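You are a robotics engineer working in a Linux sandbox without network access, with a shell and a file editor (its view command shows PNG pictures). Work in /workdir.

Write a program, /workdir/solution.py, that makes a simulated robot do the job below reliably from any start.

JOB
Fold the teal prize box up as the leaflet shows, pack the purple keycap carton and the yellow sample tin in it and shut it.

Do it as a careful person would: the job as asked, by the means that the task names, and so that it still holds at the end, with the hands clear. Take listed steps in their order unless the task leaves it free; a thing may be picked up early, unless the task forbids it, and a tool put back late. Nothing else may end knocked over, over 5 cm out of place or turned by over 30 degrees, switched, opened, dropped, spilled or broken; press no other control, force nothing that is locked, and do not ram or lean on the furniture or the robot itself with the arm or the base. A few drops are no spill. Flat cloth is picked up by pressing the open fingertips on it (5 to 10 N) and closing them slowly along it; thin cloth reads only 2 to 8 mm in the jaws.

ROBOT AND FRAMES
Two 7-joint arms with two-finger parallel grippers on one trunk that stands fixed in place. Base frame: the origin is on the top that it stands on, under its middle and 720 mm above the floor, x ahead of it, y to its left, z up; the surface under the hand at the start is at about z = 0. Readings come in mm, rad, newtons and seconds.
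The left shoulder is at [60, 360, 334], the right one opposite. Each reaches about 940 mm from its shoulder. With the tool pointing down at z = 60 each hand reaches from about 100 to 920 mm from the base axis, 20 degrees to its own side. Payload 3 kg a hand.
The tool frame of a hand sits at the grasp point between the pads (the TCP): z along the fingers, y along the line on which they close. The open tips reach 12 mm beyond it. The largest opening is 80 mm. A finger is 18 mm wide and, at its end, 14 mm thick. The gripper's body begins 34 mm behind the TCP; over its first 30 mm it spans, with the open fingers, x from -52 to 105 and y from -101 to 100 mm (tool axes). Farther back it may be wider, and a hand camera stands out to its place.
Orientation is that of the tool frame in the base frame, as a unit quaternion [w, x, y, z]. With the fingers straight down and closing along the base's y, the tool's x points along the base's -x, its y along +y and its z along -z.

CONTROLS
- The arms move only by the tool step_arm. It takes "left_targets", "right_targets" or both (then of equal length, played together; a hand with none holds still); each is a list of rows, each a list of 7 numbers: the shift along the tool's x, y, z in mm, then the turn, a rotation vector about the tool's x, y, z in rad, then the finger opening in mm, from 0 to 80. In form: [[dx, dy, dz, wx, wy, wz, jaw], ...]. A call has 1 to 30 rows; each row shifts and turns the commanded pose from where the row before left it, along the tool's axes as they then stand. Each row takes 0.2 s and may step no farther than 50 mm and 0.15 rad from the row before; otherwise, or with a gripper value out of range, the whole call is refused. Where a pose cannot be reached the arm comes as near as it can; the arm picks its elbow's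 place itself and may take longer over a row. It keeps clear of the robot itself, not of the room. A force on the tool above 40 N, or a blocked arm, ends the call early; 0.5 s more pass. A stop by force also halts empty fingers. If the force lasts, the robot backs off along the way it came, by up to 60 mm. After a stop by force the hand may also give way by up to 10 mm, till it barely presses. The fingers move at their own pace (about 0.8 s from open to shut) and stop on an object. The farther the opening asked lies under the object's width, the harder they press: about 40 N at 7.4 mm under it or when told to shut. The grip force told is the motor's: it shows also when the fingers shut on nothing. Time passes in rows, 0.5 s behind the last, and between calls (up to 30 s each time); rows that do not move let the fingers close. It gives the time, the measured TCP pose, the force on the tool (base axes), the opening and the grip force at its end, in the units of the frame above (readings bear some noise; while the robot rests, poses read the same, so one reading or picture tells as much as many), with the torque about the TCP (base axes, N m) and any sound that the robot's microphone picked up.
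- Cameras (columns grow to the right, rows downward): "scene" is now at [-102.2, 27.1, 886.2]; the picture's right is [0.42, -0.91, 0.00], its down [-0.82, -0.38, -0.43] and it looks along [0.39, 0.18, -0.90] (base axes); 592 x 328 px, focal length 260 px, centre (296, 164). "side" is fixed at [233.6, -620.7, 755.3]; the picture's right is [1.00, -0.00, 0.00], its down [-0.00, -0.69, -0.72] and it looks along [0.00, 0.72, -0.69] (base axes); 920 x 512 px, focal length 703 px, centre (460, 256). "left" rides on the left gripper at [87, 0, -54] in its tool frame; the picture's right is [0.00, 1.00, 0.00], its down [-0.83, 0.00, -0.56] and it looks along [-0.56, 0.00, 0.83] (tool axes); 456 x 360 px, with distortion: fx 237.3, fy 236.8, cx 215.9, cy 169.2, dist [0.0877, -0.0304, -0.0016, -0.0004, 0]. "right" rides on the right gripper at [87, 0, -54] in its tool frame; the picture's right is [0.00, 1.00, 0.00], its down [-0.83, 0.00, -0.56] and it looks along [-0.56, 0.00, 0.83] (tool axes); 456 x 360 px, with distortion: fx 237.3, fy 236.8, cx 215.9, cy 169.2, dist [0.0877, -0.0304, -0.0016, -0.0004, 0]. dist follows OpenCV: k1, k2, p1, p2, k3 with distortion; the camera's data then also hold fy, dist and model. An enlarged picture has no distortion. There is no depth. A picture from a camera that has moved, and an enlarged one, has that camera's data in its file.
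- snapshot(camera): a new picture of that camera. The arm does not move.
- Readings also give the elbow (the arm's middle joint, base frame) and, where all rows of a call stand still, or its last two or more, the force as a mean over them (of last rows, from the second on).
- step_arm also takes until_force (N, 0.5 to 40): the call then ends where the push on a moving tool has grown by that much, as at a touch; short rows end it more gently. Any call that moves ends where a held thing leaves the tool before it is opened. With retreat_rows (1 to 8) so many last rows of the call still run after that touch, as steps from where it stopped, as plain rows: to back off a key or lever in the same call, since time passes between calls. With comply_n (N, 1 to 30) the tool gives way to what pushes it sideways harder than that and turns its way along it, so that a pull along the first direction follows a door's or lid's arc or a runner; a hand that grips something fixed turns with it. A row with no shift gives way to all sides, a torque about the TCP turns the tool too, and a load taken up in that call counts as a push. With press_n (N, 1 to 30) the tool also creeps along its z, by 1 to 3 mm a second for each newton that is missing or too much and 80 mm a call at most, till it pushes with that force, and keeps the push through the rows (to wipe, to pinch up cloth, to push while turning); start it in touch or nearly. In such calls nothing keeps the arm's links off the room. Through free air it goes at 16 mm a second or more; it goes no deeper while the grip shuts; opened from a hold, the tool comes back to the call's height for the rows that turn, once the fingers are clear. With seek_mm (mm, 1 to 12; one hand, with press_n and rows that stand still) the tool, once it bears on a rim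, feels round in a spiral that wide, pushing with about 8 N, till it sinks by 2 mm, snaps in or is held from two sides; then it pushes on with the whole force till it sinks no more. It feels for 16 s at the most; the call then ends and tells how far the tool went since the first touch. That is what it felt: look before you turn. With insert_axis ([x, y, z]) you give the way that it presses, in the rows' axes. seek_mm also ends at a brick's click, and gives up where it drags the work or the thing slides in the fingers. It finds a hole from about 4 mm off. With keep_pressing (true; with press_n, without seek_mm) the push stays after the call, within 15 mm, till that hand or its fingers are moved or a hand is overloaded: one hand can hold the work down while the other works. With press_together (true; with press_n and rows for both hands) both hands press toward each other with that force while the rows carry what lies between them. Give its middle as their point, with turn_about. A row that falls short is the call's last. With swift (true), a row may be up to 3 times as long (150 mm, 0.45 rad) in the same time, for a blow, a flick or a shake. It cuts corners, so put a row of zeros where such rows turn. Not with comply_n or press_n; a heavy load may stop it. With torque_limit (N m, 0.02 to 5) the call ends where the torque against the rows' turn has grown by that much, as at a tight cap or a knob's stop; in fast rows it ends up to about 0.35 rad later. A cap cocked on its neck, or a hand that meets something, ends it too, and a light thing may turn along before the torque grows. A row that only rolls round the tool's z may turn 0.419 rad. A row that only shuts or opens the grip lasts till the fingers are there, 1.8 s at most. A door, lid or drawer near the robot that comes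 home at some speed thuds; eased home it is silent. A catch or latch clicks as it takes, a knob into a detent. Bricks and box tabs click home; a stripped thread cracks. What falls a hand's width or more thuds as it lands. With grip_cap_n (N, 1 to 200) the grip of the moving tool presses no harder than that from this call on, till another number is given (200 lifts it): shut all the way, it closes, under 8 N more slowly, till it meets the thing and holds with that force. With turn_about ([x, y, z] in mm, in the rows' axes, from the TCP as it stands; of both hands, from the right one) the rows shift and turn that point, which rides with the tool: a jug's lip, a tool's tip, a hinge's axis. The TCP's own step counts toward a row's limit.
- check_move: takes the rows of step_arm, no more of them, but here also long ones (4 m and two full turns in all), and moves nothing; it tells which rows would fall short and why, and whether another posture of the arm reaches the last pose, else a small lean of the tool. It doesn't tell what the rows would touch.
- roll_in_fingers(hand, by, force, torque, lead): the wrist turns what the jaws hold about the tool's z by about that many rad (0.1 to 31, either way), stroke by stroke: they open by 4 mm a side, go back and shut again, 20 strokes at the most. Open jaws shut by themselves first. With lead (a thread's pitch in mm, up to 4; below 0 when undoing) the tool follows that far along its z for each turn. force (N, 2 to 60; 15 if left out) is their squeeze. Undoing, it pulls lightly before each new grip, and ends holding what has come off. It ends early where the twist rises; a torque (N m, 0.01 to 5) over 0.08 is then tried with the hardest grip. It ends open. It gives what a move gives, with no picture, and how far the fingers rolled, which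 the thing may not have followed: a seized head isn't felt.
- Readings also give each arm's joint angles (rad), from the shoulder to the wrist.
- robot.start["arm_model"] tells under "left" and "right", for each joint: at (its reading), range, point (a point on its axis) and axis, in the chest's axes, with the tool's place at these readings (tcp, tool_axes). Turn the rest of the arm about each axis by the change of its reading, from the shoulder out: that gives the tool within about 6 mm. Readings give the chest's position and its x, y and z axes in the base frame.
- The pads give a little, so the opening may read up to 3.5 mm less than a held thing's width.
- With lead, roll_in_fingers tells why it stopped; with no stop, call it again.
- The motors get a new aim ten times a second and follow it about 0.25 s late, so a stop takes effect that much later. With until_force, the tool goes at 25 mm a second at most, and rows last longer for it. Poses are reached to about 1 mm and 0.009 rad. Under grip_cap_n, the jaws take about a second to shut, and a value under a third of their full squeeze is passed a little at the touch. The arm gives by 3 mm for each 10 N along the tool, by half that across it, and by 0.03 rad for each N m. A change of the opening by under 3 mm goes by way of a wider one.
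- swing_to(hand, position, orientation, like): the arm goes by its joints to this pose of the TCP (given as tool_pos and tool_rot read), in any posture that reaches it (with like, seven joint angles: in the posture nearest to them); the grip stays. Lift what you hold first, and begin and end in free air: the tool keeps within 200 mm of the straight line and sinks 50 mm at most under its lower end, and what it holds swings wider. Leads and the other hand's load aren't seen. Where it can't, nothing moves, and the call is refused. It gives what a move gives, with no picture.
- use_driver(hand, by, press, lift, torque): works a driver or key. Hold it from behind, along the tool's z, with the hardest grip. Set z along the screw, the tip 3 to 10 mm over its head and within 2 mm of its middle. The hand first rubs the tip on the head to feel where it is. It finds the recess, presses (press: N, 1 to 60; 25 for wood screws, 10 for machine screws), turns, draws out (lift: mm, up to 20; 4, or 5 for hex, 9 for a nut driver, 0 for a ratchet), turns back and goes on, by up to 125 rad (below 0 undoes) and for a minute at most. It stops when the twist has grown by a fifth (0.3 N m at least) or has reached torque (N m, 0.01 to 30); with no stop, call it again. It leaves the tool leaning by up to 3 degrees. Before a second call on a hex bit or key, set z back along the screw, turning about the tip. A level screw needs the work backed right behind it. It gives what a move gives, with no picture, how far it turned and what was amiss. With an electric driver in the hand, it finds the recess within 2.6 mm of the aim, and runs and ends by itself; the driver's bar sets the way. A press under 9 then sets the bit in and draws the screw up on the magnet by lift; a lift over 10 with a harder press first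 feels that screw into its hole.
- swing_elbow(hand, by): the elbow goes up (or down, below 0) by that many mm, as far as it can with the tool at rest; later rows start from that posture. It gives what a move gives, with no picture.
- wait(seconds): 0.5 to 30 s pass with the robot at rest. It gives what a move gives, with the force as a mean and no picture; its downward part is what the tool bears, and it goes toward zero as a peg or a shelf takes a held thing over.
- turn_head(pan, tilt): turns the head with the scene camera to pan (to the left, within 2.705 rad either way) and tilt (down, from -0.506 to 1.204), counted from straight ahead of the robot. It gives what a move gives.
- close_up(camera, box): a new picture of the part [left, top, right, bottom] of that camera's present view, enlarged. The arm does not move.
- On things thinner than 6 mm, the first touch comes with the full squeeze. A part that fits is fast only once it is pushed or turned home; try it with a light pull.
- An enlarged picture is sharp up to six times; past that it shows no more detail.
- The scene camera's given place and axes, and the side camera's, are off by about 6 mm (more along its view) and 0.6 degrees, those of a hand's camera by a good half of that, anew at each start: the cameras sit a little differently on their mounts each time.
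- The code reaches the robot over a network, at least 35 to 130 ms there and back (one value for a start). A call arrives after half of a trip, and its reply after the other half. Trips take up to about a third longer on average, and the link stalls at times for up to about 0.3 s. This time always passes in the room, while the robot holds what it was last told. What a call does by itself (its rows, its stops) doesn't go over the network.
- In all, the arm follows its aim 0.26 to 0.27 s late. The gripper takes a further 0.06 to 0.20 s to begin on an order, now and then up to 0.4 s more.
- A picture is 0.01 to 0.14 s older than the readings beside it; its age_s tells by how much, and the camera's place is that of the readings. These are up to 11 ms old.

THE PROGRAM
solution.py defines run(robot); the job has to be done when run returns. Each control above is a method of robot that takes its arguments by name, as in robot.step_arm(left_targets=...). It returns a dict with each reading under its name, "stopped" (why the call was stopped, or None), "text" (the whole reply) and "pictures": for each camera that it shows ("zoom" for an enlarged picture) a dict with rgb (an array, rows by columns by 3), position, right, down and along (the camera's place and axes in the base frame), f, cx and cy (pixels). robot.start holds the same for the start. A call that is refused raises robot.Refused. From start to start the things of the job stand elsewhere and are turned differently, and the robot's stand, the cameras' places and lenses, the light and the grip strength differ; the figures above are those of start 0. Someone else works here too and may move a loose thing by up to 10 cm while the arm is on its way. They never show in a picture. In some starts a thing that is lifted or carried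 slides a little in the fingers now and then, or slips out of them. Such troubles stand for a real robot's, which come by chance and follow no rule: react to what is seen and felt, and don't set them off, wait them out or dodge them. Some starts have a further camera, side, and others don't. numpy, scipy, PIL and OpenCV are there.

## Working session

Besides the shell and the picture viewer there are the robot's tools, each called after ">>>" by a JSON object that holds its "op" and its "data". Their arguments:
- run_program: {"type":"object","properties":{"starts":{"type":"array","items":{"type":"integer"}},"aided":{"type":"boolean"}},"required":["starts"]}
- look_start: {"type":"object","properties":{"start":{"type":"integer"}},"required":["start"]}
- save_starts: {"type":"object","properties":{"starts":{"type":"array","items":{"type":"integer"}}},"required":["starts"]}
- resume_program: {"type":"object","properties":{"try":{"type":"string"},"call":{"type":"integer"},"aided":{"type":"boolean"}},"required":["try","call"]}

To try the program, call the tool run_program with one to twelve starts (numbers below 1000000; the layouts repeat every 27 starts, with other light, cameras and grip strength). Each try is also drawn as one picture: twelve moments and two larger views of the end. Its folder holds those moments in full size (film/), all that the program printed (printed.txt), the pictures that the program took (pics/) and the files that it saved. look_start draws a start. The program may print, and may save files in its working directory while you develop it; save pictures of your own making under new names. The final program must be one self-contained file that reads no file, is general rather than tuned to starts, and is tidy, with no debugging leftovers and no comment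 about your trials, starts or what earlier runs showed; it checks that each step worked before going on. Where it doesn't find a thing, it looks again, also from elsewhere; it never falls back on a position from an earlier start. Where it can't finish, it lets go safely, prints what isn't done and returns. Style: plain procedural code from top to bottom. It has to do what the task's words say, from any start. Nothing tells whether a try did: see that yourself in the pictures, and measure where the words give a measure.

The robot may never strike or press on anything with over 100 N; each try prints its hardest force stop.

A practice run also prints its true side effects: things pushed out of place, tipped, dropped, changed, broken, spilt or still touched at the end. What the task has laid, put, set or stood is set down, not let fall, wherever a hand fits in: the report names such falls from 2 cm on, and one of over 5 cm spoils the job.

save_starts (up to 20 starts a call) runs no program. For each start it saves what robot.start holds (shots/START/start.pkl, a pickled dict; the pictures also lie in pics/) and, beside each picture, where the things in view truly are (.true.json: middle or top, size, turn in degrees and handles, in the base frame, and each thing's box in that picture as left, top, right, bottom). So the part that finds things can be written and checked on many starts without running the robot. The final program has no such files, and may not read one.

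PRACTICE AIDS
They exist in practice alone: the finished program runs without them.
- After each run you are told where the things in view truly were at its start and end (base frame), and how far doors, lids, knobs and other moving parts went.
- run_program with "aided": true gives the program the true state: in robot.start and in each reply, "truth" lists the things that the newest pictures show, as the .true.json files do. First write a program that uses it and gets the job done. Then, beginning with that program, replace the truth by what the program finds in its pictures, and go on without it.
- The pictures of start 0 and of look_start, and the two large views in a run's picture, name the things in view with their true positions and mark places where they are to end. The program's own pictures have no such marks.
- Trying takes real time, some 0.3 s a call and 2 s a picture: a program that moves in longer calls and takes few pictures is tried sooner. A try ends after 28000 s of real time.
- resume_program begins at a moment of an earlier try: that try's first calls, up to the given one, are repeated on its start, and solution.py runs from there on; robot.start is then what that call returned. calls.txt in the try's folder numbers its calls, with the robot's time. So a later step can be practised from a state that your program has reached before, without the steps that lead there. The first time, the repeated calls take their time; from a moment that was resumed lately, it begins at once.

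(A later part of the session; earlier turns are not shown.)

```bash
cd /workdir; cat src/e_steps.py
```

```text
# ---------------------------------------------------------------- what each step asks of the two hands

U, V = np.eye(3)[:2]
HOLD_JAW = 76.
LEAN = 20.
LID_JAW = 56.
SLIP = 4.
SQUEEZE = 6.
GRIP_HEIGHT = 6.
HOLDS = [(lean, shift, skew) for lean in (0, 10, -10, 20, -20, 30, -30, -38, -45) for shift in (0, 14, -14, 26, -26)
         for skew in (0, 13, -13, 26, -26)]


def hovering(p, R, height=None):
    return np.append(p[:2], max(height or HOVER, p[2] + 45)), R


def about_back(point, angle):
    """A point turned about the back wall's crease, the way that the back wall folds."""
    part = PANELS['back wall']
    return part['hinge'] + turned(part['axis'], angle) @ (point - part['hinge'])


def holder_options(spots, away, bends, facings, leans=(0, 15, 28, 42)):
    """Ways to press the card onto the table with open fingertips, leaning away from the other hand.

    Once the back wall is creased, the lid stands in the air: the fingers rock it down, and the tray rises meanwhile.
    """
    raised = bends.get('back wall', 0.)
    F, t = panel_frames(bends)['lid']
    walls = (rim_points(bends) - t) @ F
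    options = []
    for spot in spots:
        for facing in facings:
            for lean in leans:
                R = tool(facing, away * lean)
                p = tip_at(spot + 3 * UP, R, HOLD_JAW)
                if abs(R[2, 1]) < 0.01 and body_gap(p, R, walls, HOLD_JAW) > 2:
                    contact = spot + 3 * UP + (p - tip_at(spot + 3 * UP, R, HOLD_JAW, V)) * [0, 1, 0]
                    arc = [p + about_back(contact, angle) - contact for angle in np.arange(raised + 10, 5, -5)] if raised > 12 else []
                    options.append({'keys': [hovering((arc + [p])[0], R, hover_over(bends)), (p, R)], 'spot': spot, 'arc': arc,
                                    'cost': lean / 6})
    return options


def hover_over(bends):
    return max(HOVER, rim_points(bends)[:, 2].max() + 35)


def against(part, angle, R, lap):
    """Tool position that puts the closed fingertips behind a panel that stands at this angle, lap below its edge."""
    out = part['out']
    lean = np.degrees(np.arcsin(-R[:, 2] @ out))
    ray, back = (turned(part['axis'], angle) @ d for d in (out, -UP))
    edge = part['hinge'] + part['reach'] * ray + 1.5 * back
    corner = edge + lap * (R[:, 2] if angle < 90 - lean else -ray)
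    half = PAD[::-1] @ np.abs(part['axis'] @ R[:, :2])
    corner = corner + back * max(0, 2 * half * np.sin(np.radians(angle + lean - 180)))
    return corner - TIP * R[:, 2] + half * np.cross(part['axis'], R[:, 2])


def flat_step(name, peak, bends):
    """Lift a flat panel by its edge and push it over."""
    part = PANELS[name]
    out, side = part['out'], part['axis']
    middle = part['hinge'] * [1, 1, 0] + (16 * V if 'wing' in name else 0)
    part = dict(part, hinge=middle + 1.5 * UP)
    depth = middle @ out - (PANELS[part['parent']]['outline'] @ out).min()
    spots = [middle - out * d for d in (depth - 13, depth - 36, depth - 60)]
    workers = []
    for facing in (out, -out):
        upright, leaning = tool(facing), tool(facing, out * LEAN)
        p = tip_at(middle + out * (part['reach'] + 6), upright, toward=-out)
        keys = [hovering(p, upright, hover_over(bends)), (p, upright), (against(part, 50, upright, 0) - 5 * out, upright), (against(part, 25, leaning, 10), leaning),
                (against(part, peak, leaning, 15), leaning)]
        workers.append({'keys': keys, 'spot': p * [1, 1, 0], 'name': name, 'out': out, 'part': part, 'peak': peak})
    return {'holder': holder_options(spots, -out, bends, (out, -out)), 'worker': workers}


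def far_holders(bends, toward):
    """Ways to hold the sheet by its lid end (toward 1) or its front end (toward -1)."""
    options = []
    for v in ((150, 200, 250) if toward > 0 else (-150, -172)):
        options += holder_options([v * V], toward * V, bends, (V, -V), (0, 15, 30))
        for sign in (1, -1):
            for u in (0, 55) if toward > 0 else ():
                options += holder_options([max(v, 185) * V + sign * u * U], sign * U, bends, (U, -U), (0, 25))
    return options


def on_ear(name, angle, facing, side=83.):
    """Tool pose that has an ear between the fingers when it stands at this angle."""
    ear = PANELS[name]
    wall = PANELS[ear['parent']]
    F, t = panel_frames({ear['parent']: side, name: angle})[name]
    x, z = facing * ear['out'], -wall['out']
    return F @ (131 * wall['out'] + 114 * ear['out'] + 1.5 * UP) + t, F @ np.column_stack([x, np.cross(z, x), z])


def ear_step(name, bends):
    workers = []
    for facing in (1, -1):
        keys = [on_ear(name, angle, facing) for angle in (0, 45, 90, 148, 90)]
        workers.append({'keys': [hovering(*keys[0]), *keys, hovering(*keys[-1])], 'spot': np.zeros(3), 'name': name,
                        'facing': facing, 'jaw': 44})
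    return {'holder': far_holders(bends, -PANELS[name]['out'][1]), 'worker': workers}


def on_inner_wall(front, inner, along):
    """A point on the back of the inner wall when the front wall and the inner wall stand at these angles to the table."""
    F, t = panel_frames({'front wall': front, 'wall top': 0.75 * (inner - front), 'inner wall': 0.25 * (inner - front)})['inner wall']
    return F @ [0, -136.3 - along, 0] + t


def front_step(bends):
    """One hand holds a side upright by pinching it, so that the front wall has something to stop against."""
    workers, holders = [], []
    for facing in (1, -1):
        R = tool(facing * U)
        for u in (60, -60):
            keys = [(tip_at(np.array(point, float), R), R) for point in ((0, -206, 0), (u, -228, 8), (u, -135, 75), (u, -60, 57), (u, -73, 10))]
            workers.append({'keys': [hovering(*keys[0]), *keys, hovering(*keys[-1])], 'spot': -206 * V, 'out': -V, 'shift': u})
        for sign in (1, -1):
            for v, lean in ((54, 0), (54, 15), (54, 30)):
                R = tool(facing * V, lean * V)
                p = np.array([sign * 89.5, v, 45.])
                holders.append({'keys': [hovering(p, R), (p, R)], 'spot': np.zeros(3), 'pinch': True, 'jaw': 44, 'press': 20, 'cost': lean / 6})
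    return {'holder': holders, 'worker': workers}


def tipped(p, R, angle):
    """A tool pose that tips the tray onto its back. The hand turns a little farther, since the card twists between the pads."""
    return about_back(p, -angle), turned(PANELS['back wall']['axis'], -angle - min(angle / 4, 8)) @ R


def back_step(bends):
    """One hand holds the tray by a side and tips it over; the table then pushes the back wall up against the ears."""
    walls = rim_points(bends)
    options = []
    for sign in (1, -1):
        for facing in (V, -V):
            for v, lean in ((-42, 40), (-42, 25), (-42, 10), (-10, 28), (-10, 12)):
                R = tool(facing, -lean * V)
                p = np.array([sign * 89.5, v, 47.])
                keys = [tipped(p, R, angle) for angle in (0, 30, 60, 89)]
                if body_gap(p, R, walls) > 2 and body_gap(*keys[-1], PANELS['lid']['rim']) > 12:
                    options.append({'keys': [hovering(p, R), *keys], 'spot': 130 * V, 'jaw': 44, 'cost': abs(lean - 30) / 6})
    return {'worker': options}


def on_prize(bottom, facing, lean, shift, skew):
    """Tool pose on a prize whose length lies along v, gripped this far from its middle toward the camera."""
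    R = turned(UP, skew) @ tool(facing * V, facing * lean * V)
    return tip_at(bottom + facing * shift * V + GRIP_HEIGHT * UP, R), R


def best_pick(name, holds, least):
    """The best way for a hand to take a prize with one of these holds, if it scores enough."""
    pose = state['prizes'][name]
    tops = np.vstack([CELLS[cells_within(other, PRIZES[each]['size'])] + 24 * UP for each, other in state['prizes'].items()])
    options = []
    for lean, shift, skew in holds:
        for facing in (1, -1):
            p, R = on_prize(7 * UP, facing, lean, shift, skew)
            if body_gap(placed(pose, p), pose_axes(pose) @ R, tops) > 8:
                options.append({'keys': [(p + 62 * UP, R), (p, R)], 'spot': np.zeros(3), 'hold': (lean, shift, skew),
                                'jaw': 80 if skew else 70, 'cost': abs(lean) / 2.5 + abs(shift) / 6 + abs(skew) / 2})
    update_map(with_prizes=False)
    score, plan = assignments({'worker': options}, pose[None])[0]
    update_map()
    return plan['worker'] if score > least else None


def box_places(name, hold):
    walls = rim_points(state['bends'])
    poses = [on_prize(np.array([PRIZES[name]['across'], 0, 3.]), facing, *hold) for facing in (1, -1)]
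    return [{'keys': [(p + 105 * UP, R), (p, R)], 'spot': np.zeros(3)} for p, R in poses
            if not hold[2] and min(body_gap(p + lift * UP, R, walls) for lift in (10, 25, 40)) > 0]


def table_places(name, hold):
    spots = POSES[::2, ::2, ::4].reshape(-1, 3) - state['pose'] * UP
    flat = spots * [1, 1, 0]
    room = np.min([lookup(state['ground'], flat), lookup(state['table'], flat), lookup(state['space'], flat + 150 * UP) - 90,
                   lookup(signed_distance(cells_under_box()), flat) - 15], 0)
    spots[:, :2] = ((flat - state['pose'] * [1, 1, 0]) @ pose_axes(state['pose']))[:, :2]
    cost = np.linalg.norm((flat - state['prizes'][name])[:, :2], axis=1) / 60 + np.clip(90 - room, 0, None)
    p, R = on_prize(np.zeros(3), 1, *hold)
    return [{'keys': [(placed(spots[i], p + 105 * UP), pose_axes(spots[i]) @ R), (placed(spots[i], p), pose_axes(spots[i]) @ R)],
             'spot': np.zeros(3), 'cost': cost[i] - cost.min()} for i in np.argsort(cost)[:150]]


def put_step(name):
    """Putting a prize into the box. If no grip that suits the box gets at it, it is first put on a free spot of the table."""
    pick = state['held'] or best_pick(name, [hold for hold in HOLDS if box_places(name, hold)], 5) or best_pick(name, HOLDS, -50)
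    if not pick:
        raise Trouble('no hand can get at the %s' % name)
    return {'worker': box_places(name, pick['hold']) or table_places(name, pick['hold']), 'hands': (pick['hand'],), 'pick': pick}


def on_lid(back, lid, R, lap):
    """Tool position that puts the closed fingertips behind the lid, lap from its front edge, at these folding angles."""
    part = PANELS['lid']
    return against(dict(part, hinge=about_back(part['hinge'], back)), back + lid, R, lap)


def astride_lid(lid, R):
    """Tool position with one open finger behind the back wall and the other on the lid, which stands at this angle."""
    across = np.cross(R[:, 2], U) * np.sign(np.cross(R[:, 2], U)[2])
    middle = (78 + SLIP) * V + LID_JAW / 2 * across * V
    edges = middle + np.outer([LID_JAW / 2, LID_JAW / 2 + PAD[1]], across)
    heights = 54.6 + (76.5 - edges[:, 1]) / np.tan(np.radians(lid)) + 1.5 / np.sin(np.radians(lid))
    return middle + UP * (heights - edges[:, 2]).max() - TIP * R[:, 2]


def on_flap(lid, flap, R, down):
    """Tool position that puts the fingertips' upper edge on the outside of the flap, this far down from its crease."""
    F, t = panel_frames({'back wall': 90, 'lid': lid, 'lid flap': flap})['lid flap']
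    return F @ [0, 272.7 + down, 0] + t - TIP * R[:, 2] + PAD[0] * R[:, 0] + SLIP * V


def lid_step(bends):
    """One hand holds the front wall down and then steers the flap, while the other pushes the lid over."""
    workers, holders = [], []
    for facing in (U, -U):
        R = tool(facing, 36 * V)
        keys = [(on_lid(back, lid, R, 10), R) for back, lid in ((bends['back wall'], 0), (89, 25))]
        workers.append({'keys': [hovering(keys[0][0] + 25 * V, R, hover_over(bends)), *keys, (astride_lid(92, R), R)],
                        'spot': np.zeros(3)})
    R = tool(-V, -36 * V)
    for u in (0, 22, -22):
        p = tip_at(np.array([u, -66, 55.]), R, 56, V)
        holders.append({'keys': [hovering(p, R), (p, R), (on_flap(60, 55, R, 28) + u * U, R)], 'spot': np.zeros(3), 'arc': [],
                        'jaw': 56, 'press': 14, 'cost': abs(u) / 10})
    return {'holder': holders, 'worker': workers}


# ---------------------------------------------------------------- where the box can go

def pose_distance(a, b):
    return np.sqrt(((a - b)[..., :2] ** 2).sum(-1) + (200 * wrapped((a - b)[..., 2])) ** 2)


def box_room(least, bends):
    """Gap between the box and the things around, the robot's stand and the table's edge."""
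    rim = rim_points(bends)[::2]
    return np.min([least(state['ground'], rim), least(state['table'], PANELS['floor']['outline'] * 0.6 + 25 * V),
                   least(state['stand'], np.vstack([rim[rim[:, 2] > 4], np.zeros(3)]))], 0)


def room_at(poses, bends):
    return box_room(lambda field, points: lookup(field, placed(poses, points)).min(-1), bends)


def grips(bends, tilts=(0, 24, -24)):
    """Ways to pinch a panel that stands up, as a handle to slide the box by."""
    walls = rim_points(bends)
    options = []
    for name, shifts in (('left side', (0, 40, -40)), ('right side', (0, 40, -40)), ('left lid wing', (15,)),
                         ('right lid wing', (15,)), ('lid flap', (0, 45, -45)), ('front wall', (0, 50, -50))):
        if not 60 < bends.get(name, 0) < 125:
            continue
        part, (F, t) = PANELS[name], panel_frames({name: max(bends[name], 90)})[name]
        lean = -part['out'] * max(bends[name] - 90, 0)
        for shift in shifts:
            point = part['hinge'] + part['out'] * (part['reach'] - 9) + shift * np.abs(part['axis'])
            p = F @ point + t + (3.4 * V if name == 'front wall' else 0)
            for facing, tilt in [(sign * part['axis'], tilt) for sign in (1, -1) for tilt in tilts]:
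                R = tool(facing, lean) @ turned(V, tilt)
                if body_gap(p, R, walls) > 2:
                    options.append({'keys': [hovering(p, R), (p, R)], 'spot': np.zeros(3), 'name': name,
                                    'cost': abs(shift) / 20 + abs(tilt) / 4 + 4 * ('lid' in name)})
    return options or pressing_grips()


def is_flat():
    return 'name' not in grips(state['bends'])[0]


def pressing_grips():
    """Ways to drag the flat sheet by pressing on one of its small panels, which turn best under the fingers."""
    options = []
    for u, v, jaw, cost in ((99, 203, 76, 0), (116, 102, 26, 8), (116, -102, 26, 8), (116, 0, 76, 20)):
        for spot in (np.array([u, v, 3.]), np.array([-u, v, 3.])):
            for facing, lean in ((U, 0), (-U, 0), (U, 20), (-U, 20), (U, -25), (-U, -25)):
                R = tool(facing, facing * lean)
                p = tip_at(spot, R, jaw)
                options.append({'keys': [hovering(p, R), (p, R)], 'spot': spot, 'jaw': jaw, 'cost': cost + abs(lean) / 8})
    return options


def pose_graph(bends):
    """Effort of sliding the box from its pose to each pose of the grid, the way back from each, and the room there."""
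    room = box_room(least_over_grid, bends)
    reach = (np.hypot(CELLS[..., 0] - SHOULDER[0], np.abs(CELLS[..., 1]) + SHOULDER[1]) - 200) / 5
    handles = [np.minimum(least_over_grid(state['space'][..., 9] - 36, p + BALLS[6][2:9, :3] * [1, 1, 0] @ R.T),
                          least_over_grid(reach, p[None])) for p, R in (option['keys'][1] for option in grips(bends, (0,)))]
    price = 1 + np.clip(20 - room, 0, None) ** 2 / 40 + np.clip(12 - np.max(handles, 0), 0, None)
    index = np.arange(room.size).reshape(room.shape)
    least = min(room_at(state['pose'], bends), 0) - 15
    links = []
    for shift in np.argwhere(np.ones((3, 3, 3)))[14:] - 1:
        target = np.roll(index, -shift, (0, 1, 2))
        inside = (np.abs(POSES.reshape(-1, 3)[target] - POSES)[..., :2].max(-1) < 30) & (np.minimum(room, room.flat[target]) > least)
        length = np.linalg.norm(shift * [20, 20, 35])
        links.append((length * (price + price.flat[target])[inside] / 2, index[inside], target[inside]))
    apart = pose_distance(POSES, state['pose'])
    near = apart < 42
    links.append((apart[near] * price[near] + 1e-3, np.full(near.sum(), room.size), index[near]))
    weight, a, b = map(np.concatenate, zip(*links))
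    graph = sparse.csr_matrix((weight, (a, b)), shape=(room.size + 1,) * 2)
    effort, before = csgraph.dijkstra(graph, directed=False, indices=room.size, return_predecessors=True)
    return effort[:-1], before[:-1], room.ravel()


def way_to(goal, before):
    """A smoothed row of poses from the box's pose to a pose of the grid."""
    way = []
    while goal < len(before):
        way.insert(0, POSES.reshape(-1, 3)[goal])
        goal = before[goal]
    way = np.array([state['pose'], *way])
    way[:, 2] = np.unwrap(way[:, 2])
    way[1:-1] = (way[:-2] + 2 * way[1:-1] + way[2:]) / 4
    return way
```

```bash
cd /workdir; cat src/f_do.py
```

```text
# ---------------------------------------------------------------- working on the box

def at(point):
    return placed(state['pose'], point)


def toward(direction):
    return pose_axes(state['pose']) @ direction


def touch(hand, shift, force=2.):
    """Move slowly until something is felt; returns where the tool then is."""
    if not move(hand, [aim(hand)[0] + shift], step=0.8, until_force=force):
        raise Trouble('the %s hand felt nothing where it should have' % hand)
    return tool_pose(hand)[0]


def take_places(plan):
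    """Bring the hands over their work, and hold the card down with the holding one."""
    goals = {role['hand']: role['q'][0] for role in sorted(plan.values(), key=lambda role: -np.abs(role['q'][0] - HOME)[:2].sum())}
    travel({hand: HOME for hand in HANDS if hand not in goals} | goals)
    for name, role in plan.items():
        move(role['hand'], [on_box(*role['keys'][0])], role.get('jaw', HOLD_JAW if name == 'holder' else 0))
    check_box(goals)
    if 'holder' not in plan:
        return
    holder = plan['holder']
    hand, (p, R) = holder['hand'], on_box(*holder['keys'][1])
    if holder.get('pinch'):
        pinch(hand, p, R)
    else:
        if holder['arc']:
            move(hand, list(at(np.array(holder['arc']))) + [p + 8 * UP] * 2 + [p + 4 * UP])
            ang('rocked')  #D
        else:
            lower(hand, p + 4 * UP, R)
        touch(hand, -11 * UP, 4)
    stay(hand, 6, press_n=holder.get('press', 26), insert_axis=(-R[2]).tolist(), keep_pressing=True)


def pinch(hand, p, R):
    """Take a standing panel firmly between the fingers."""
    move(hand, [(p - depth * R[:, 2], R) for depth in (36, 24)])
    settle(hand)
    move(hand, [p - depth * R[:, 2] for depth in (10, 3, 0, 0)])
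    move(hand, [p] * 5, 0)
    ang('pinched')  #D
    if not 1.2 < reading(hand, 'opening') < 13:
        raise Trouble('the %s hand did not get hold of the card' % hand)


def leave_places(plan):
    for name in ('worker', 'holder')[:len(plan)]:
        role = plan[name]
        hand = role['hand']
        if role.get('pinch'):
            move(hand, [aim(hand)[0]] * 2, 30)
        if role.get('arc'):
            move(hand, list(at(np.array(role['arc'][::-1]))))
        rise(hand, role['keys'][0][0][2])
        move(hand, [on_box(*role['keys'][0])])


def back_off():
    """After a mishap, let go of the card and lift the hands clear, the higher one first."""
    state['aim'] = {hand: tool_pose(hand) for hand in HANDS}
    for hand in sorted(HANDS, key=lambda hand: -aim(hand)[0][2]):
        height = hover_over(state['bends'])
        if aim(hand)[0][2] < height - 10:
            try:
                if hand in free_hands() and 1 < reading(hand, 'opening') < 24:
                    stay(hand, 2, jaw=26)
                rise(hand, height)
            except Trouble:
                move(hand, [aim(hand)[0] - 30 * aim(hand)[1][:, 2]])


def feel_edge(hand, p, R, out):
    """From p beside the card, find the table and then the card's edge. Returns the tool's place at the edge, just over the table."""
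    lower(hand, p + 3 * UP, R)
    table = touch(hand, -10 * UP)[2]
    p = np.append(aim(hand)[0][:2], table + 1.2)
    move(hand, [p, p - out, p - out])
    p[2] += np.clip(table + 1.2 - tool_pose(hand)[0][2], -1, 1)
    move(hand, [p - 1.5 * out])
    felt = touch(hand, -13 * out)
    return aim(hand)[0] + UP * np.clip(table + 0.8 - felt[2], -1, 0.5)


def lever_up(plan, edge_at, top, rest):
    """Squeeze a flat panel by its edge, lead that up to the angle top and let it spring back to rest.

    edge_at tells where the edge is at an angle and a squeeze. Returns by how much it was felt off its expected place.
    """
    role = plan['worker']
    hand, out = role['hand'], toward(role['out'])
    p, R = on_box(*role['keys'][1])
    edge = feel_edge(hand, p, R, out)
    log('    edge error', (edge - p) @ out + 6, 'table', aim(hand)[0][2] - p[2])  #D

    def pin(angle, squeeze):
        return edge + toward(edge_at(angle, squeeze) - edge_at(0, 0))

    move(hand, [pin(0, squeeze) for squeeze in (2, 4, SQUEEZE, SQUEEZE)])
    move(hand, [pin(angle, SQUEEZE + angle / 50) for angle in (1, 2.5, 5, 8, 11, 15)])
    ang('15')  #D
    move(hand, [pin(angle, SQUEEZE + angle / 50) for angle in np.arange(19, top + 1, 3.9)])
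    ang('lifted')  #D
    move(hand, [pin(angle, 6 * (angle - top) / (top - rest)) for angle in np.linspace(top, rest, 6)] + [pin(rest, -6) + 3 * out])
    ang('rest')  #D
    return out * ((edge - p) @ out + 6)


def fold_flat(plan):
    """Raise a flat panel, get the fingers behind it, and push it over far enough for it to stay up."""
    role = plan['worker']
    hand, part, peak, leaning = role['hand'], role['part'], role['peak'], role['keys'][3][1]
    rest, error = state['bends'].get(role['name'], 0.), 0.

    def edge_at(angle, squeeze):
        return turned(part['axis'], angle) @ ((part['reach'] - squeeze) * part['out'] - 1.5 * UP)

    def behind(angle, gap=0.):
        lap = np.interp(angle, [22, 60, 125, 170], [8, 15, 15, 6])
        p, R = on_box(against(part, angle, leaning, lap) + gap * part['out'], leaning)
        return p + error, R

    if rest < 25:
        rest, error = 22., lever_up(plan, edge_at, 50, 22)
    else:
        lower(hand, *behind(rest, 16))
    move(hand, [behind(rest, 7), behind(rest, 2)], step=8)
    move(hand, [behind(angle, -1) for angle in np.arange(rest, 70, 4)])
    ang('70')  #D
    move(hand, [behind(angle) for angle in (*np.arange(max(rest, 74), peak - 3, 6), peak)])
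    note(state['robot'].wait(seconds=5))
    ang('peak')  #D
    rest = 0.65 * (peak - 16) - 12
    move(hand, [behind(angle) for angle in np.linspace(peak, rest, 7)] + [behind(rest, 8)])
    move(hand, [(aim(hand)[0] + 40 * UP, on_box(*role['keys'][1])[1])])
    ang('done')  #D


def best_grip(way):
    """The hand, grip and posture that take the box farthest along a row of poses."""
    options = grips(state['bends'])
    best = (-99., None)
    for hand in free_hands():
        found = ways(hand, options, way[:1], 80).get(0)
        if found is None:
            continue
        other = chain(OTHER[hand], HOME)[2]
        p, R = (np.array([options[i]['keys'][1][k] for i in found['choice']]) for k in (0, 1))
        spots = np.array([options[i]['spot'] for i in found['choice']])
        q, room = found['q'][:, 1], np.minimum(found['room'], ball_gap(found['balls'], other).min(-1) - 4).clip(None, ROOMY)
        for count, pose in enumerate(way[1:], 2):
            q = follow(hand, q, placed(pose, p), pose_axes(pose) @ R)
            free, balls = freedom(hand, q)
            room = np.min([room, free, ball_gap(balls, other) - 4, lookup(state['table'], placed(pose, spots)) - 20], 0)
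            lifted = freedom(hand, follow(hand, q, placed(pose, p) + 70 * UP, pose_axes(pose) @ R))[0]
            score = 40 * count / len(way) + 10 * (count == len(way)) + np.minimum(room, lifted) - found['cost'] / 2
            score[np.minimum(room, lifted) < 3] = -99
            i = score.argmax()
            if score[i] > best[0]:
                best = score[i], dict(options[found['choice'][i]], hand=hand, q=found['q'][i], way=way[:count])
    if best[1] is None:
        raise Trouble('no hand can take hold of the box to slide it')
    return best[1]


def slide(way):
    """Slide the box some way along a row of poses, by a standing panel or, while it is flat, by pressing on it."""
    flat = is_flat()
    role = best_grip(way[:6] if flat else way)
    hand, way, (p, R) = role['hand'], role['way'], role['keys'][1]
    log('SLIDE', hand, role.get('name', role['spot']), len(way), way[-1] * [1, 1, 57.3])  #D
    travel({OTHER[hand]: HOME, hand: role['q'][0]})
    move(hand, [on_box(*role['keys'][0])], role.get('jaw', 40))
    check_box([hand])
    if flat:
        lower(hand, *on_box(p + 4 * UP, R))
        touch(hand, -11 * UP)
        press = {'press_n': 15, 'insert_axis': (-R[2]).tolist()}
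        stay(hand, 3, **press)
        for pose in way[1:]:
            move(hand, [(np.append(placed(pose, p)[:2], aim(hand)[0][2]), pose_axes(pose) @ R)], step=4, turn=0.03, **press)
            state['pose'] = pose
    else:
        pinch(hand, *on_box(p, R))
        poses = [(placed(pose, p + 2 * UP), pose_axes(pose) @ R) for pose in (state['pose'], *way[1:])]
        move(hand, poses + [poses[-1][0] - 2 * UP] * 2, step=25, turn=0.1)
        state['pose'] = way[-1]
        move(hand, [aim(hand)[0]] * 3, 30)
    rise(hand)
    ang('let go')  #D


def fold_ear(plan):
    """Take an ear loosely between the fingers and swing it round its crease, far enough for it to stay."""
    role = plan['worker']
    hand = role['hand']

    def arc(start, end):
        return [on_box(*on_ear(role['name'], angle, role['facing'])) for angle in np.linspace(start, end, int(abs(end - start) / 7) + 2)]

    p, R = arc(0, 0)[0]
    lower(hand, p, R)
    stay(hand, 3)
    move(hand, [p] * 4, 5.5)
    ang('forked')  #D
    move(hand, arc(0, 148))
    note(state['robot'].wait(seconds=5))
    ang('peak')  #D
    move(hand, arc(148, 86))
    move(hand, [aim(hand)[0]] * 2 + [on_box(*on_ear(role['name'], 86, role['facing'], 91))] * 3, 0, step=4)
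    ang('nudged')  #D
    move(hand, [aim(hand)[0]] * 2, 22)
    ang('done')  #D


def fold_front(plan):
    """Roll the front wall, its top and the inner wall over the ears, then pinch them together so that the tabs catch."""
    role = plan['worker']
    hand, out, R = role['hand'], toward(-V), on_box(*role['keys'][1])[1]
    error = lever_up(plan, lambda angle, squeeze: on_inner_wall(0, angle, 48.7 - squeeze), 70, 24)
    move(hand, [aim(hand)[0] + 27 * out])
    jaw = 58.
    error = error + toward(role['shift'] * U)

    def pusher(corner):
        return at(corner + TIP * UP - (PAD[1] + jaw / 2) * V) + error

    def behind(front, inner):
        return pusher(on_inner_wall(front, inner, 48.7) - 15 * UP if inner < 90 else on_inner_wall(front, inner, np.interp(inner, [120, 165], [33.7, 52])))

    move(hand, [behind(0, 24) + 10 * out] * 4 + [behind(0, 24) + 3 * out], jaw)
    fronts, inners = (0, 8, 20, 38, 64, 88, 90, 90), (24, 40, 60, 90, 108, 132, 156, 180)
    for low, high in ((24, 90), (90, 132), (132, 156), (156, 180)):
        move(hand, [behind(np.interp(inner, inners, fronts), inner) for inner in np.arange(low, high + 1, 3)[1:]])
        ang(high)  #D
    for low, high in ((0, 20), (20, 40), (40, 55)):
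        move(hand, [pusher(np.array([0, -55 + 37 * np.cos(a), 57 - 37 * np.sin(a)])) for a in np.radians(np.arange(low, high + 1, 4))])
        ang(180 + high)  #D
    move(hand, [pusher(np.array([0, -35., 12]))], step=3)
    ang('down')  #D

    def astride(jaw, roll=0.):
        tilted = turned(toward(U), roll) @ R
        return at(np.array([0, -77.5 + jaw / 2, 12])) + error - TIP * tilted[:, 2], tilted

    move(hand, [astride(44)] * 3, 44)
    move(hand, [astride(26)] * 3, 26)
    ang(26)  #D
    move(hand, [astride(18)] * 6, 0)
    ang(0)  #D
    for roll, jaw in ((4, 14), (8, 10), (0, 10), (-3, 10)):
        move(hand, [astride(jaw, roll)] * 3, turn=0.03)
        ang(roll)  #D
    move(hand, [astride(10)] * 4, 11)
    stay(hand, 10, press_n=25)
    ang('pressed')  #D
    move(hand, [aim(hand)[0]] * 3, 30)
    ang('done')  #D


def fold_back(plan):
    """Tip the tray onto its back and set it down again, which leaves the back wall and the lid raised."""
    role = plan['worker']
    hand, (p, R) = role['hand'], role['keys'][1]
    pinch(hand, *on_box(p, R))
    for low, high in ((0, 44), (44, 89), (89, 40), (40, 0)):
        move(hand, [on_box(*tipped(p, R, angle)) for angle in np.linspace(low, high, 10)])
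        ang(high)  #D
    move(hand, [aim(hand)[0]] * 2, 30)
    ang('done')  #D


def free_hands():
    return [hand for hand in HANDS if not state['held'] or state['held']['hand'] != hand]


def holds_prize(hand):
    return 36 < reading(hand, 'opening') < 58


def pick_up(name, role):
    """Look at a prize from above, feel for what it lies on, and lift it."""
    hand, pose = role['hand'], state['prizes'][name]
    travel({OTHER[hand]: HOME, hand: role['q'][0]})
    (above, R), (p, _) = role['keys']
    views = []
    for higher in (0, 50):
        move(hand, [(placed(pose, above + higher * UP), pose_axes(pose) @ R)], role['jaw'])
        views.append(picture(hand))
        seen = find_prize(views, name, cells_within(pose, (90, 90)))
        trace_prize(name, seen, views)  #D
        if seen is not None:
            break
    else:
        raise Trouble('the %s is not where it was' % name)
    seen[2] = pose[2] + wrapped(2 * (seen[2] - pose[2])) / 2
    if pose_distance(seen * [1, 1, 0.4], pose * [1, 1, 0.4]) > 30:
        raise Trouble('the %s has been moved' % name)
    p, R = placed(seen, p), pose_axes(seen) @ R
    lower(hand, p, R)
    if touch(hand, -18 * UP, 3)[2] > p[2] - 1.5:
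        raise Trouble('the fingers are not beside the %s' % name)
    move(hand, [aim(hand)[0] + GRIP_HEIGHT * UP])
    stay(hand, 1, jaw=0)
    ang('gripped')  #D
    if not holds_prize(hand):
        stay(hand, 1, jaw=role['jaw'])
        raise Trouble('the %s hand did not get hold of the %s' % (hand, name))
    state['held'] = dict(role, name=name, origin=(p, R))
    move(hand, [aim(hand)[0] + 8 * UP, np.append(p[:2], above[2])], step=15)
    if not holds_prize(hand):
        raise Trouble('the %s slipped out of the fingers' % name)


def set_down(hand, p, R):
    """Lower the held prize till it rests on something near this pose, and let go."""
    if not holds_prize(hand):
        raise Trouble('the prize slipped out of the fingers')
    move(hand, [(p + 70 * UP, R)])
    move(hand, [p + 26 * UP], step=10)
    touch(hand, -36 * UP, 4)
    ang('set down %.1f' % (aim(hand)[0][2] - p[2]))  #D
    state['held'] = None
    stay(hand, 2, jaw=reading(hand, 'opening') + 8)


def put_in(plan):
    set_down(plan['worker']['hand'], *on_box(*plan['worker']['keys'][1]))


def shut_lid(plan):
    """Push the lid over from behind, back the box up, steer the flap in from the front, and press the lid home."""
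    rear, front = plan['worker']['hand'], plan['holder']['hand']
    R = plan['worker']['keys'][-1][1]
    holding, S = plan['holder']['keys'][1]
    raised, flap, across = state['bends']['back wall'], state['bends']['lid flap'], holding[0] * U

    def behind(total, gap=0.):
        back = np.interp(total, [raised, 85, 115], [raised, 77, 89])
        return at(on_lid(back, total - back, R, np.interp(total, [60, 100], [10, 30])) + gap * V)

    def thumb(lid, flap, down):
        return at(on_flap(lid, flap, S, down) + across)

    def lid_to(angle):
        move(rear, [at(astride_lid(angle, R))], step=2.5)
        ang('lid %d' % angle)  #D

    move(rear, [behind(raised, 25) + 30 * UP, behind(raised - 4, 14), behind(raised, 6)], step=20)
    move(rear, [behind(total) for total in np.linspace(raised, 120, 25)])
    ang(120)  #D
    move(rear, [at(astride_lid(36, R))], LID_JAW, step=8)
    ang(36)  #D
    lid_to(46)
    move(front, [at(holding + [0, -14, 9]), at(holding + [0, -55, 12]), at(holding + [0, -55, 65])])
    settle(front)
    ang('off')  #D
    lid_to(63)
    move(front, [thumb(63, flap - 4, 26) - depth * toward(S[:, 2]) for depth in (22, 12, 6, 0)])
    for k in range(3):
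        move(front, [thumb(63, angle, 26) for angle in np.linspace(flap, 104, 15)[5 * k:5 * k + 5]])
        ang('bent')  #D
    for lid, angle, down in ((67, 107, 32), (71, 106, 28), (76, 104, 26), (82, 100, 17)):
        move(front, [thumb(min(lid - 4, 76), angle, down)], step=3)
        ang('thumb')  #D
        lid_to(lid)
    move(front, [aim(front)[0] + toward(np.array(shift, float)) for shift in ((0, -4, 0), (0, -9, 1), (0, -25, 5), (0, -25, 45))])
    ang('let go')  #D
    lid_to(87)
    lid_to(92)
    top = at(tip_at(across + [0, -42, 57], S))
    move(front, [top + 40 * UP, top + 32 * UP])
    move(front, [top + 12 * UP], step=3)
    ang('half')  #D
    move(front, [top - 14 * UP], step=1.5, until_force=14)
    ang('down')  #D
    note(state['robot'].wait(seconds=6))
    ang('pressed')  #D
    move(front, [aim(front)[0] + 15 * UP, aim(front)[0] + 50 * UP])
    ang('up')  #D
    move(rear, [aim(rear)[0] + 5 * UP] * 4)
    ang('lifted')  #D
    move(rear, [aim(rear)[0] + toward(V) * shift + UP * shift for shift in (3, 8, 25)])
    ang('clear')  #D
```

```bash
cd /workdir; cat src/g_run.py src/dbg.py
```

```text
# ---------------------------------------------------------------- the job

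SIDES = ['left side', 'right side']
EARS = ['left front ear', 'right front ear', 'left back ear', 'right back ear']
WINGS = ['left lid wing', 'right lid wing']
STAGES = [SIDES, EARS, ['front wall'], ['back wall'], WINGS + ['lid flap'], *[[name] for name in PRIZES], ['lid']]
ENOUGH = {**dict.fromkeys(SIDES, 62), **dict.fromkeys(EARS, 62), **dict.fromkeys(WINGS, 82),
          'front wall': 85, 'back wall': 12, 'lid flap': 42, 'lid': 86}


def is_done(name):
    return name not in state['prizes'] if name in PRIZES else state['bends'].get(name, 0) >= ENOUGH[name]


def step_for(name):
    """What a step asks of the hands, the function that does it, and the folding angles that it may end at, the expected first."""
    bends = state['bends']

    def angles(expected):
        return [{name: angle} for angle in (expected, *np.arange(0., 121, 4))]

    if name in PRIZES:
        return dict(put_step(name), act=put_in, outcomes=[{}])
    if name in EARS:
        return dict(ear_step(name, bends), act=fold_ear, outcomes=angles(85))
    if name == 'back wall':
        return dict(back_step(bends), act=fold_back, outcomes=angles(22)[:14])
    if name == 'front wall':
        sprung = [{name: front, 'wall top': top, 'inner wall': inner} for front, top, inner in (
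            (0, 0, 0), (0, 18, 6), (15, 30, 10), (30, 40, 25), (50, 40, 58), (70, 60, 70))]
        shut = dict.fromkeys([name, 'wall top', 'inner wall', *SIDES, *EARS[:2]], 90.)
        return dict(front_step(bends), act=fold_front, outcomes=[shut, *sprung])
    if name == 'lid':
        ajar = [{'back wall': back, name: lid, 'lid flap': flap} for back, lid, flap in (
            (89, 93, 85), (88, 84, 85), (88, 76, 85), (85, 65, 60), (75, 55, 60), (60, 50, 60), (45, 25, 60))]
        return dict(lid_step(bends), act=shut_lid, outcomes=[*ajar, {}])
    peak, rest = (132, 77) if name in SIDES else (168, 93) if name in WINGS else (108, 57)
    return dict(flat_step(name, peak, bends), act=fold_flat, outcomes=angles(rest))


def rate(name, step, poses):
    """Scores and plans for a step at these poses of the box; no panel that it raises may lie under the robot's stand."""
    rim = rim_points({**state['bends'], name: state['bends'].get(name, 0) + 15})
    free = np.nonzero(lookup(state['stand'], placed(poses, rim[rim[:, 2] > 4])).min(-1) > -4)[0]
    found = dict(zip(free, assignments(step, poses[free]))) if len(free) else {}
    return [found.get(i, (-99., None)) for i in range(len(poses))]


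def choose_place(steps, shunned):
    """A pose of the grid that is easy to get to and serves these steps well, and the best of their scores there."""
    effort, before, room = pose_graph(state['bends'])
    poses = POSES.reshape(-1, 3)
    price = effort / (50 if is_flat() else 150) + np.clip(20 - room, 0, None) / 3
    for pose in shunned:
        price[pose_distance(poses, pose) < 45] += 8
    free = np.nonzero((room > 3) & np.isfinite(effort))[0]
    free = free[np.argsort(price[free] / 2 - state['random'].gumbel(size=len(free)))]
    best = (-99., None, -99.)
    for batch in np.split(free, [400, 1000, 2000, 3500, 5000])[:-1]:
        if len(batch) == 0 or best[2] > 14:
            break
        scores = np.array([[score for score, plan in rate(name, step, poses[batch])] for name, step in steps.items()])
        value = scores.max(0) + 4 * (scores > 12).sum(0) - price[batch]
        if value.max() > best[0] and scores[:, value.argmax()].max() > 0:
            best = value.max(), batch[value.argmax()], scores[:, value.argmax()].max()
    if best[1] is None:
        raise Trouble('there is no place where the arms could work on the box')
    log('PLACE', poses[best[1]] * [1, 1, 57.3], 'score %.0f effort %.0f room %.0f free %d' % (best[2], effort[best[1]], room[best[1]], len(free)))  #D
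    return best[1:]


def carry_out(name, step, plan):
    """Try a step once, then look at what came of it."""
    views = []
    try:
        if name in PRIZES and not state['held']:
            pick_up(name, step['pick'])
        take_places(plan)
        step['act'](plan)
        leave_places(plan)
        views = [picture(role['hand']) for role in plan.values()]
    except Trouble as why:
        print('%s: %s' % (name, why))
        back_off()
    views = see_box(step['outcomes'], views)
    if state['held'] and not holds_prize(state['held']['hand']):
        state['held'] = None
    if name in PRIZES and not state['held']:
        state['prizes'][name] = pose = see_prize(name, views)
        if (np.abs((pose - state['pose']) * [1, 1, 0] @ pose_axes(state['pose']))[:2] < [75, 60]).all():
            del state['prizes'][name]
        update_map()


def work_through(names):
    """Do these steps in whichever order suits. Where the arms cannot get at any of them, slide the box first."""
    tries, goal, wanted, shunned = dict.fromkeys(names, 0), None, 10., []
    for turn in range(16 + 4 * len(names)):
        steps = {name: step_for(name) for name in names if not is_done(name) and tries[name] < 5}
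        if not steps:
            break
        for name, step in steps.items():
            for option in step['worker'] + step.get('holder', []):
                option['cost'] = option.get('cost', 0) + state['random'].normal(0, 3 * min(tries[name], 2))
        rated = {name: rate(name, step, state['pose'][None])[0] for name, step in steps.items()}
        name = max(rated, key=lambda name: rated[name][0])
        score, plan = rated[name]
        score -= 8 * sum(pose_distance(pose, state['pose']) < 45 for pose in shunned[1:])
        if score < wanted and (goal is None or pose_distance(POSES.reshape(-1, 3)[goal], state['pose']) < 15):
            shunned += [] if goal is None else [state['pose']]
            goal, best = choose_place(steps, shunned)
            wanted = min(best - 3, 4 if is_flat() else 12)
        if plan and score >= wanted:
            trace_plan(name, score, plan)  #D
            tries[name] += 1
            carry_out(name, steps[name], plan)
            shunned += [] if is_done(name) else [state['pose']]
            goal, wanted = None, 10.
            continue
        try:
            slide(way_to(goal, pose_graph(state['bends'])[1]))
        except Trouble as why:
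            print('sliding the box: %s' % why)
            back_off()
            shunned.append(POSES.reshape(-1, 3)[goal])
            goal = None
        see_box()
    if not all(map(is_done, names)):
        raise Trouble('a step would not work')


def give_up():
    """Put back a prize that is still in the hand, and get the arms out of the way."""
    back_off()
    held = state['held']
    if held:
        travel({OTHER[held['hand']]: HOME, held['hand']: held['q'][0]})
        set_down(held['hand'], *held['origin'])
        rise(held['hand'])
    park()


def run(robot):
    state.update(robot=robot, random=np.random.default_rng(0), clicks=0, held=None, pose=np.zeros(3), bends={},
                 prizes=dict.fromkeys(PRIZES), heights=np.zeros(SHAPE[:2]), mounts=np.zeros((3, 6)), whites=np.ones((3, 3), 'f4'))
    note(robot.start)
    state['aim'] = {hand: tool_pose(hand) for hand in HANDS}
    state['jaw'] = dict.fromkeys(HANDS, 80.)
    state['passed'] = {hand: [] for hand in HANDS}
    try:
        survey()
        for names in STAGES:
            work_through(names)
        print('The box is folded, packed and shut.')
    except Trouble as why:
        print('Not finished, since %s. Not done: %s.' % (why, ', '.join(name for names in STAGES for name in names if not is_done(name))))
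        try:
            give_up()
        except Trouble as why:
            print('The arms could not be put away, since %s.' % why)


# ---- debugging layer
import time, pickle, builtins
np.set_printoptions(precision=1, suppress=True, linewidth=200)
LOG = open('log.txt', 'w')
FULL = open('full.txt', 'w')
TRUE = {}
def log(*a): builtins.print(*a, file=LOG, flush=True)
def print(*a): log('PRINT', *a); builtins.print(*a)
def absorb(reply):
    for t in reply.get('truth') or []: TRUE[t['name'].replace('teal prize box', '').strip()] = t
_note = note
def note(reply):
    builtins.print(reply['text'], '\n', file=FULL, flush=True)
    absorb(reply)
    return _note(reply)
_view_of = view_of
def view_of(camera, reply):
    absorb(reply); state['npic'] = state.get('npic', 0) + 1
    return dict(_view_of(camera, reply), raw=(camera, {'pictures': reply['pictures']}, {k: v for k, v in state['reply'].items() if 'joint a' in k or 'opening' in k}))
def true_bends():
    return {n: t['now'] for n, t in TRUE.items() if 'now' in t}
def true_pose():
    b = TRUE['']; return np.array([b['centre'][0], b['centre'][1], np.radians(b['yaw'])])
def short(n): return ''.join(w[0] for w in n.split()).upper()
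def angles():
    if '' not in TRUE: return ''
    return ' '.join(f"{short(n)}={a:.0f}" for n, a in sorted(true_bends().items()) if abs(a) > 0.4) + ' @' + str([TRUE[''].get(k) for k in ('centre', 'yaw', 'tilt')]).replace('.0', '')
def trace_move(hand, p, reply):
    B = pose_axes(state.get('pose', np.zeros(3))).T; m = tool_pose(hand)[0]; c = state.get('pose', np.zeros(3)) * [1, 1, 0]
    extra = [l[:130] for l in reply['text'].split('\n') if l and not l.startswith(('left_', 'right_', 'chest', 'head', 't:', 'stopped', 'stops so', 'left joints', 'right joints')) and 'changed by as' not in l]
    stop = 'STOP ' + str(reply['stopped'])[11:70] if reply['stopped'] else ''
    log(f"  t{reply['t']:.0f} {hand[0]}", B @ (m - c), 'e', B @ (m - p), 'F', B @ reading(hand, 'contact_force'), 'j', reply[hand + '_opening'], stop, extra or '')
def trace_swing(hand, q, reply):
    d = np.abs(joints(hand) - q).max()
    log(f"  t{reply['t']:.0f} {hand[0]} swing dq {d:.2f} e", tool_pose(hand)[0] - aim(hand)[0], reply['stopped'] or '')
def ang(text=''): log('    >', text, angles(), state['reply'].get('sound') or '')
def pose_error(pose, true):
    return np.append(((pose - true) * [1, 1, 0] @ pose_axes(true))[:2], np.degrees(wrapped(pose[2] - true[2])))
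def dump(kind, views, **more):
    state['ndump'] = state.get('ndump', 0) + 1
    pickle.dump(dict(kind=kind, raw=[v['raw'] for v in views], true=dict(TRUE), **{k: state[k] for k in ('pose', 'bends', 'mounts', 'whites')},
                     heights=state['heights'].astype('f2'), **more), open('look%03d.pkl' % state['ndump'], 'wb'))
    return state['ndump']
def trace_look(kind, fit, views, outcome=None):
    err = pose_error(fit['pose'], true_pose()) if '' in TRUE else ''
    log('LOOK', dump(kind, views, outcome=outcome), kind, 'pic', state['npic'], 'share %.2f len %d' % (fit['share'], fit['length']), 'moved', pose_error(fit['pose'], state['pose']), 'err', err,
        {short(n): (round(float(a)), round(float(fit['bends'][n])), true_bends().get(n)) for n, a in (outcome or {}).items()} or '')
def trace_prize(name, seen, views):
    t = TRUE.get(name); err = pose_error(seen, np.array([*t['centre'][:2], np.radians(t['yaw'])])) if t and seen is not None else seen
    log('PRIZE', dump(name, views), name, 'score %.2f' % state.get('score', 0), 'err', err)
def trace_plan(name, score, plan):
    log('PLAN', name, round(score), 't', state['reply']['t'], state['pose'] * [1, 1, 57.3], {r: (plan[r]['hand'], plan[r]['spot'].round(), plan[r]['keys'][1][1][:, 0], plan[r]['keys'][1][1][:, 2]) for r in plan})
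def trace_route(case):
    log('NOROUTE', case[0], [q.round(2).tolist() for q in case[1:]])
    pickle.dump((case, {k: state.get(k) for k in ('pose', 'bends', 'heights', 'table top', 'prizes', 'board')}), open('route%d.pkl' % (time.time() * 100 % 1e7), 'wb'))
```

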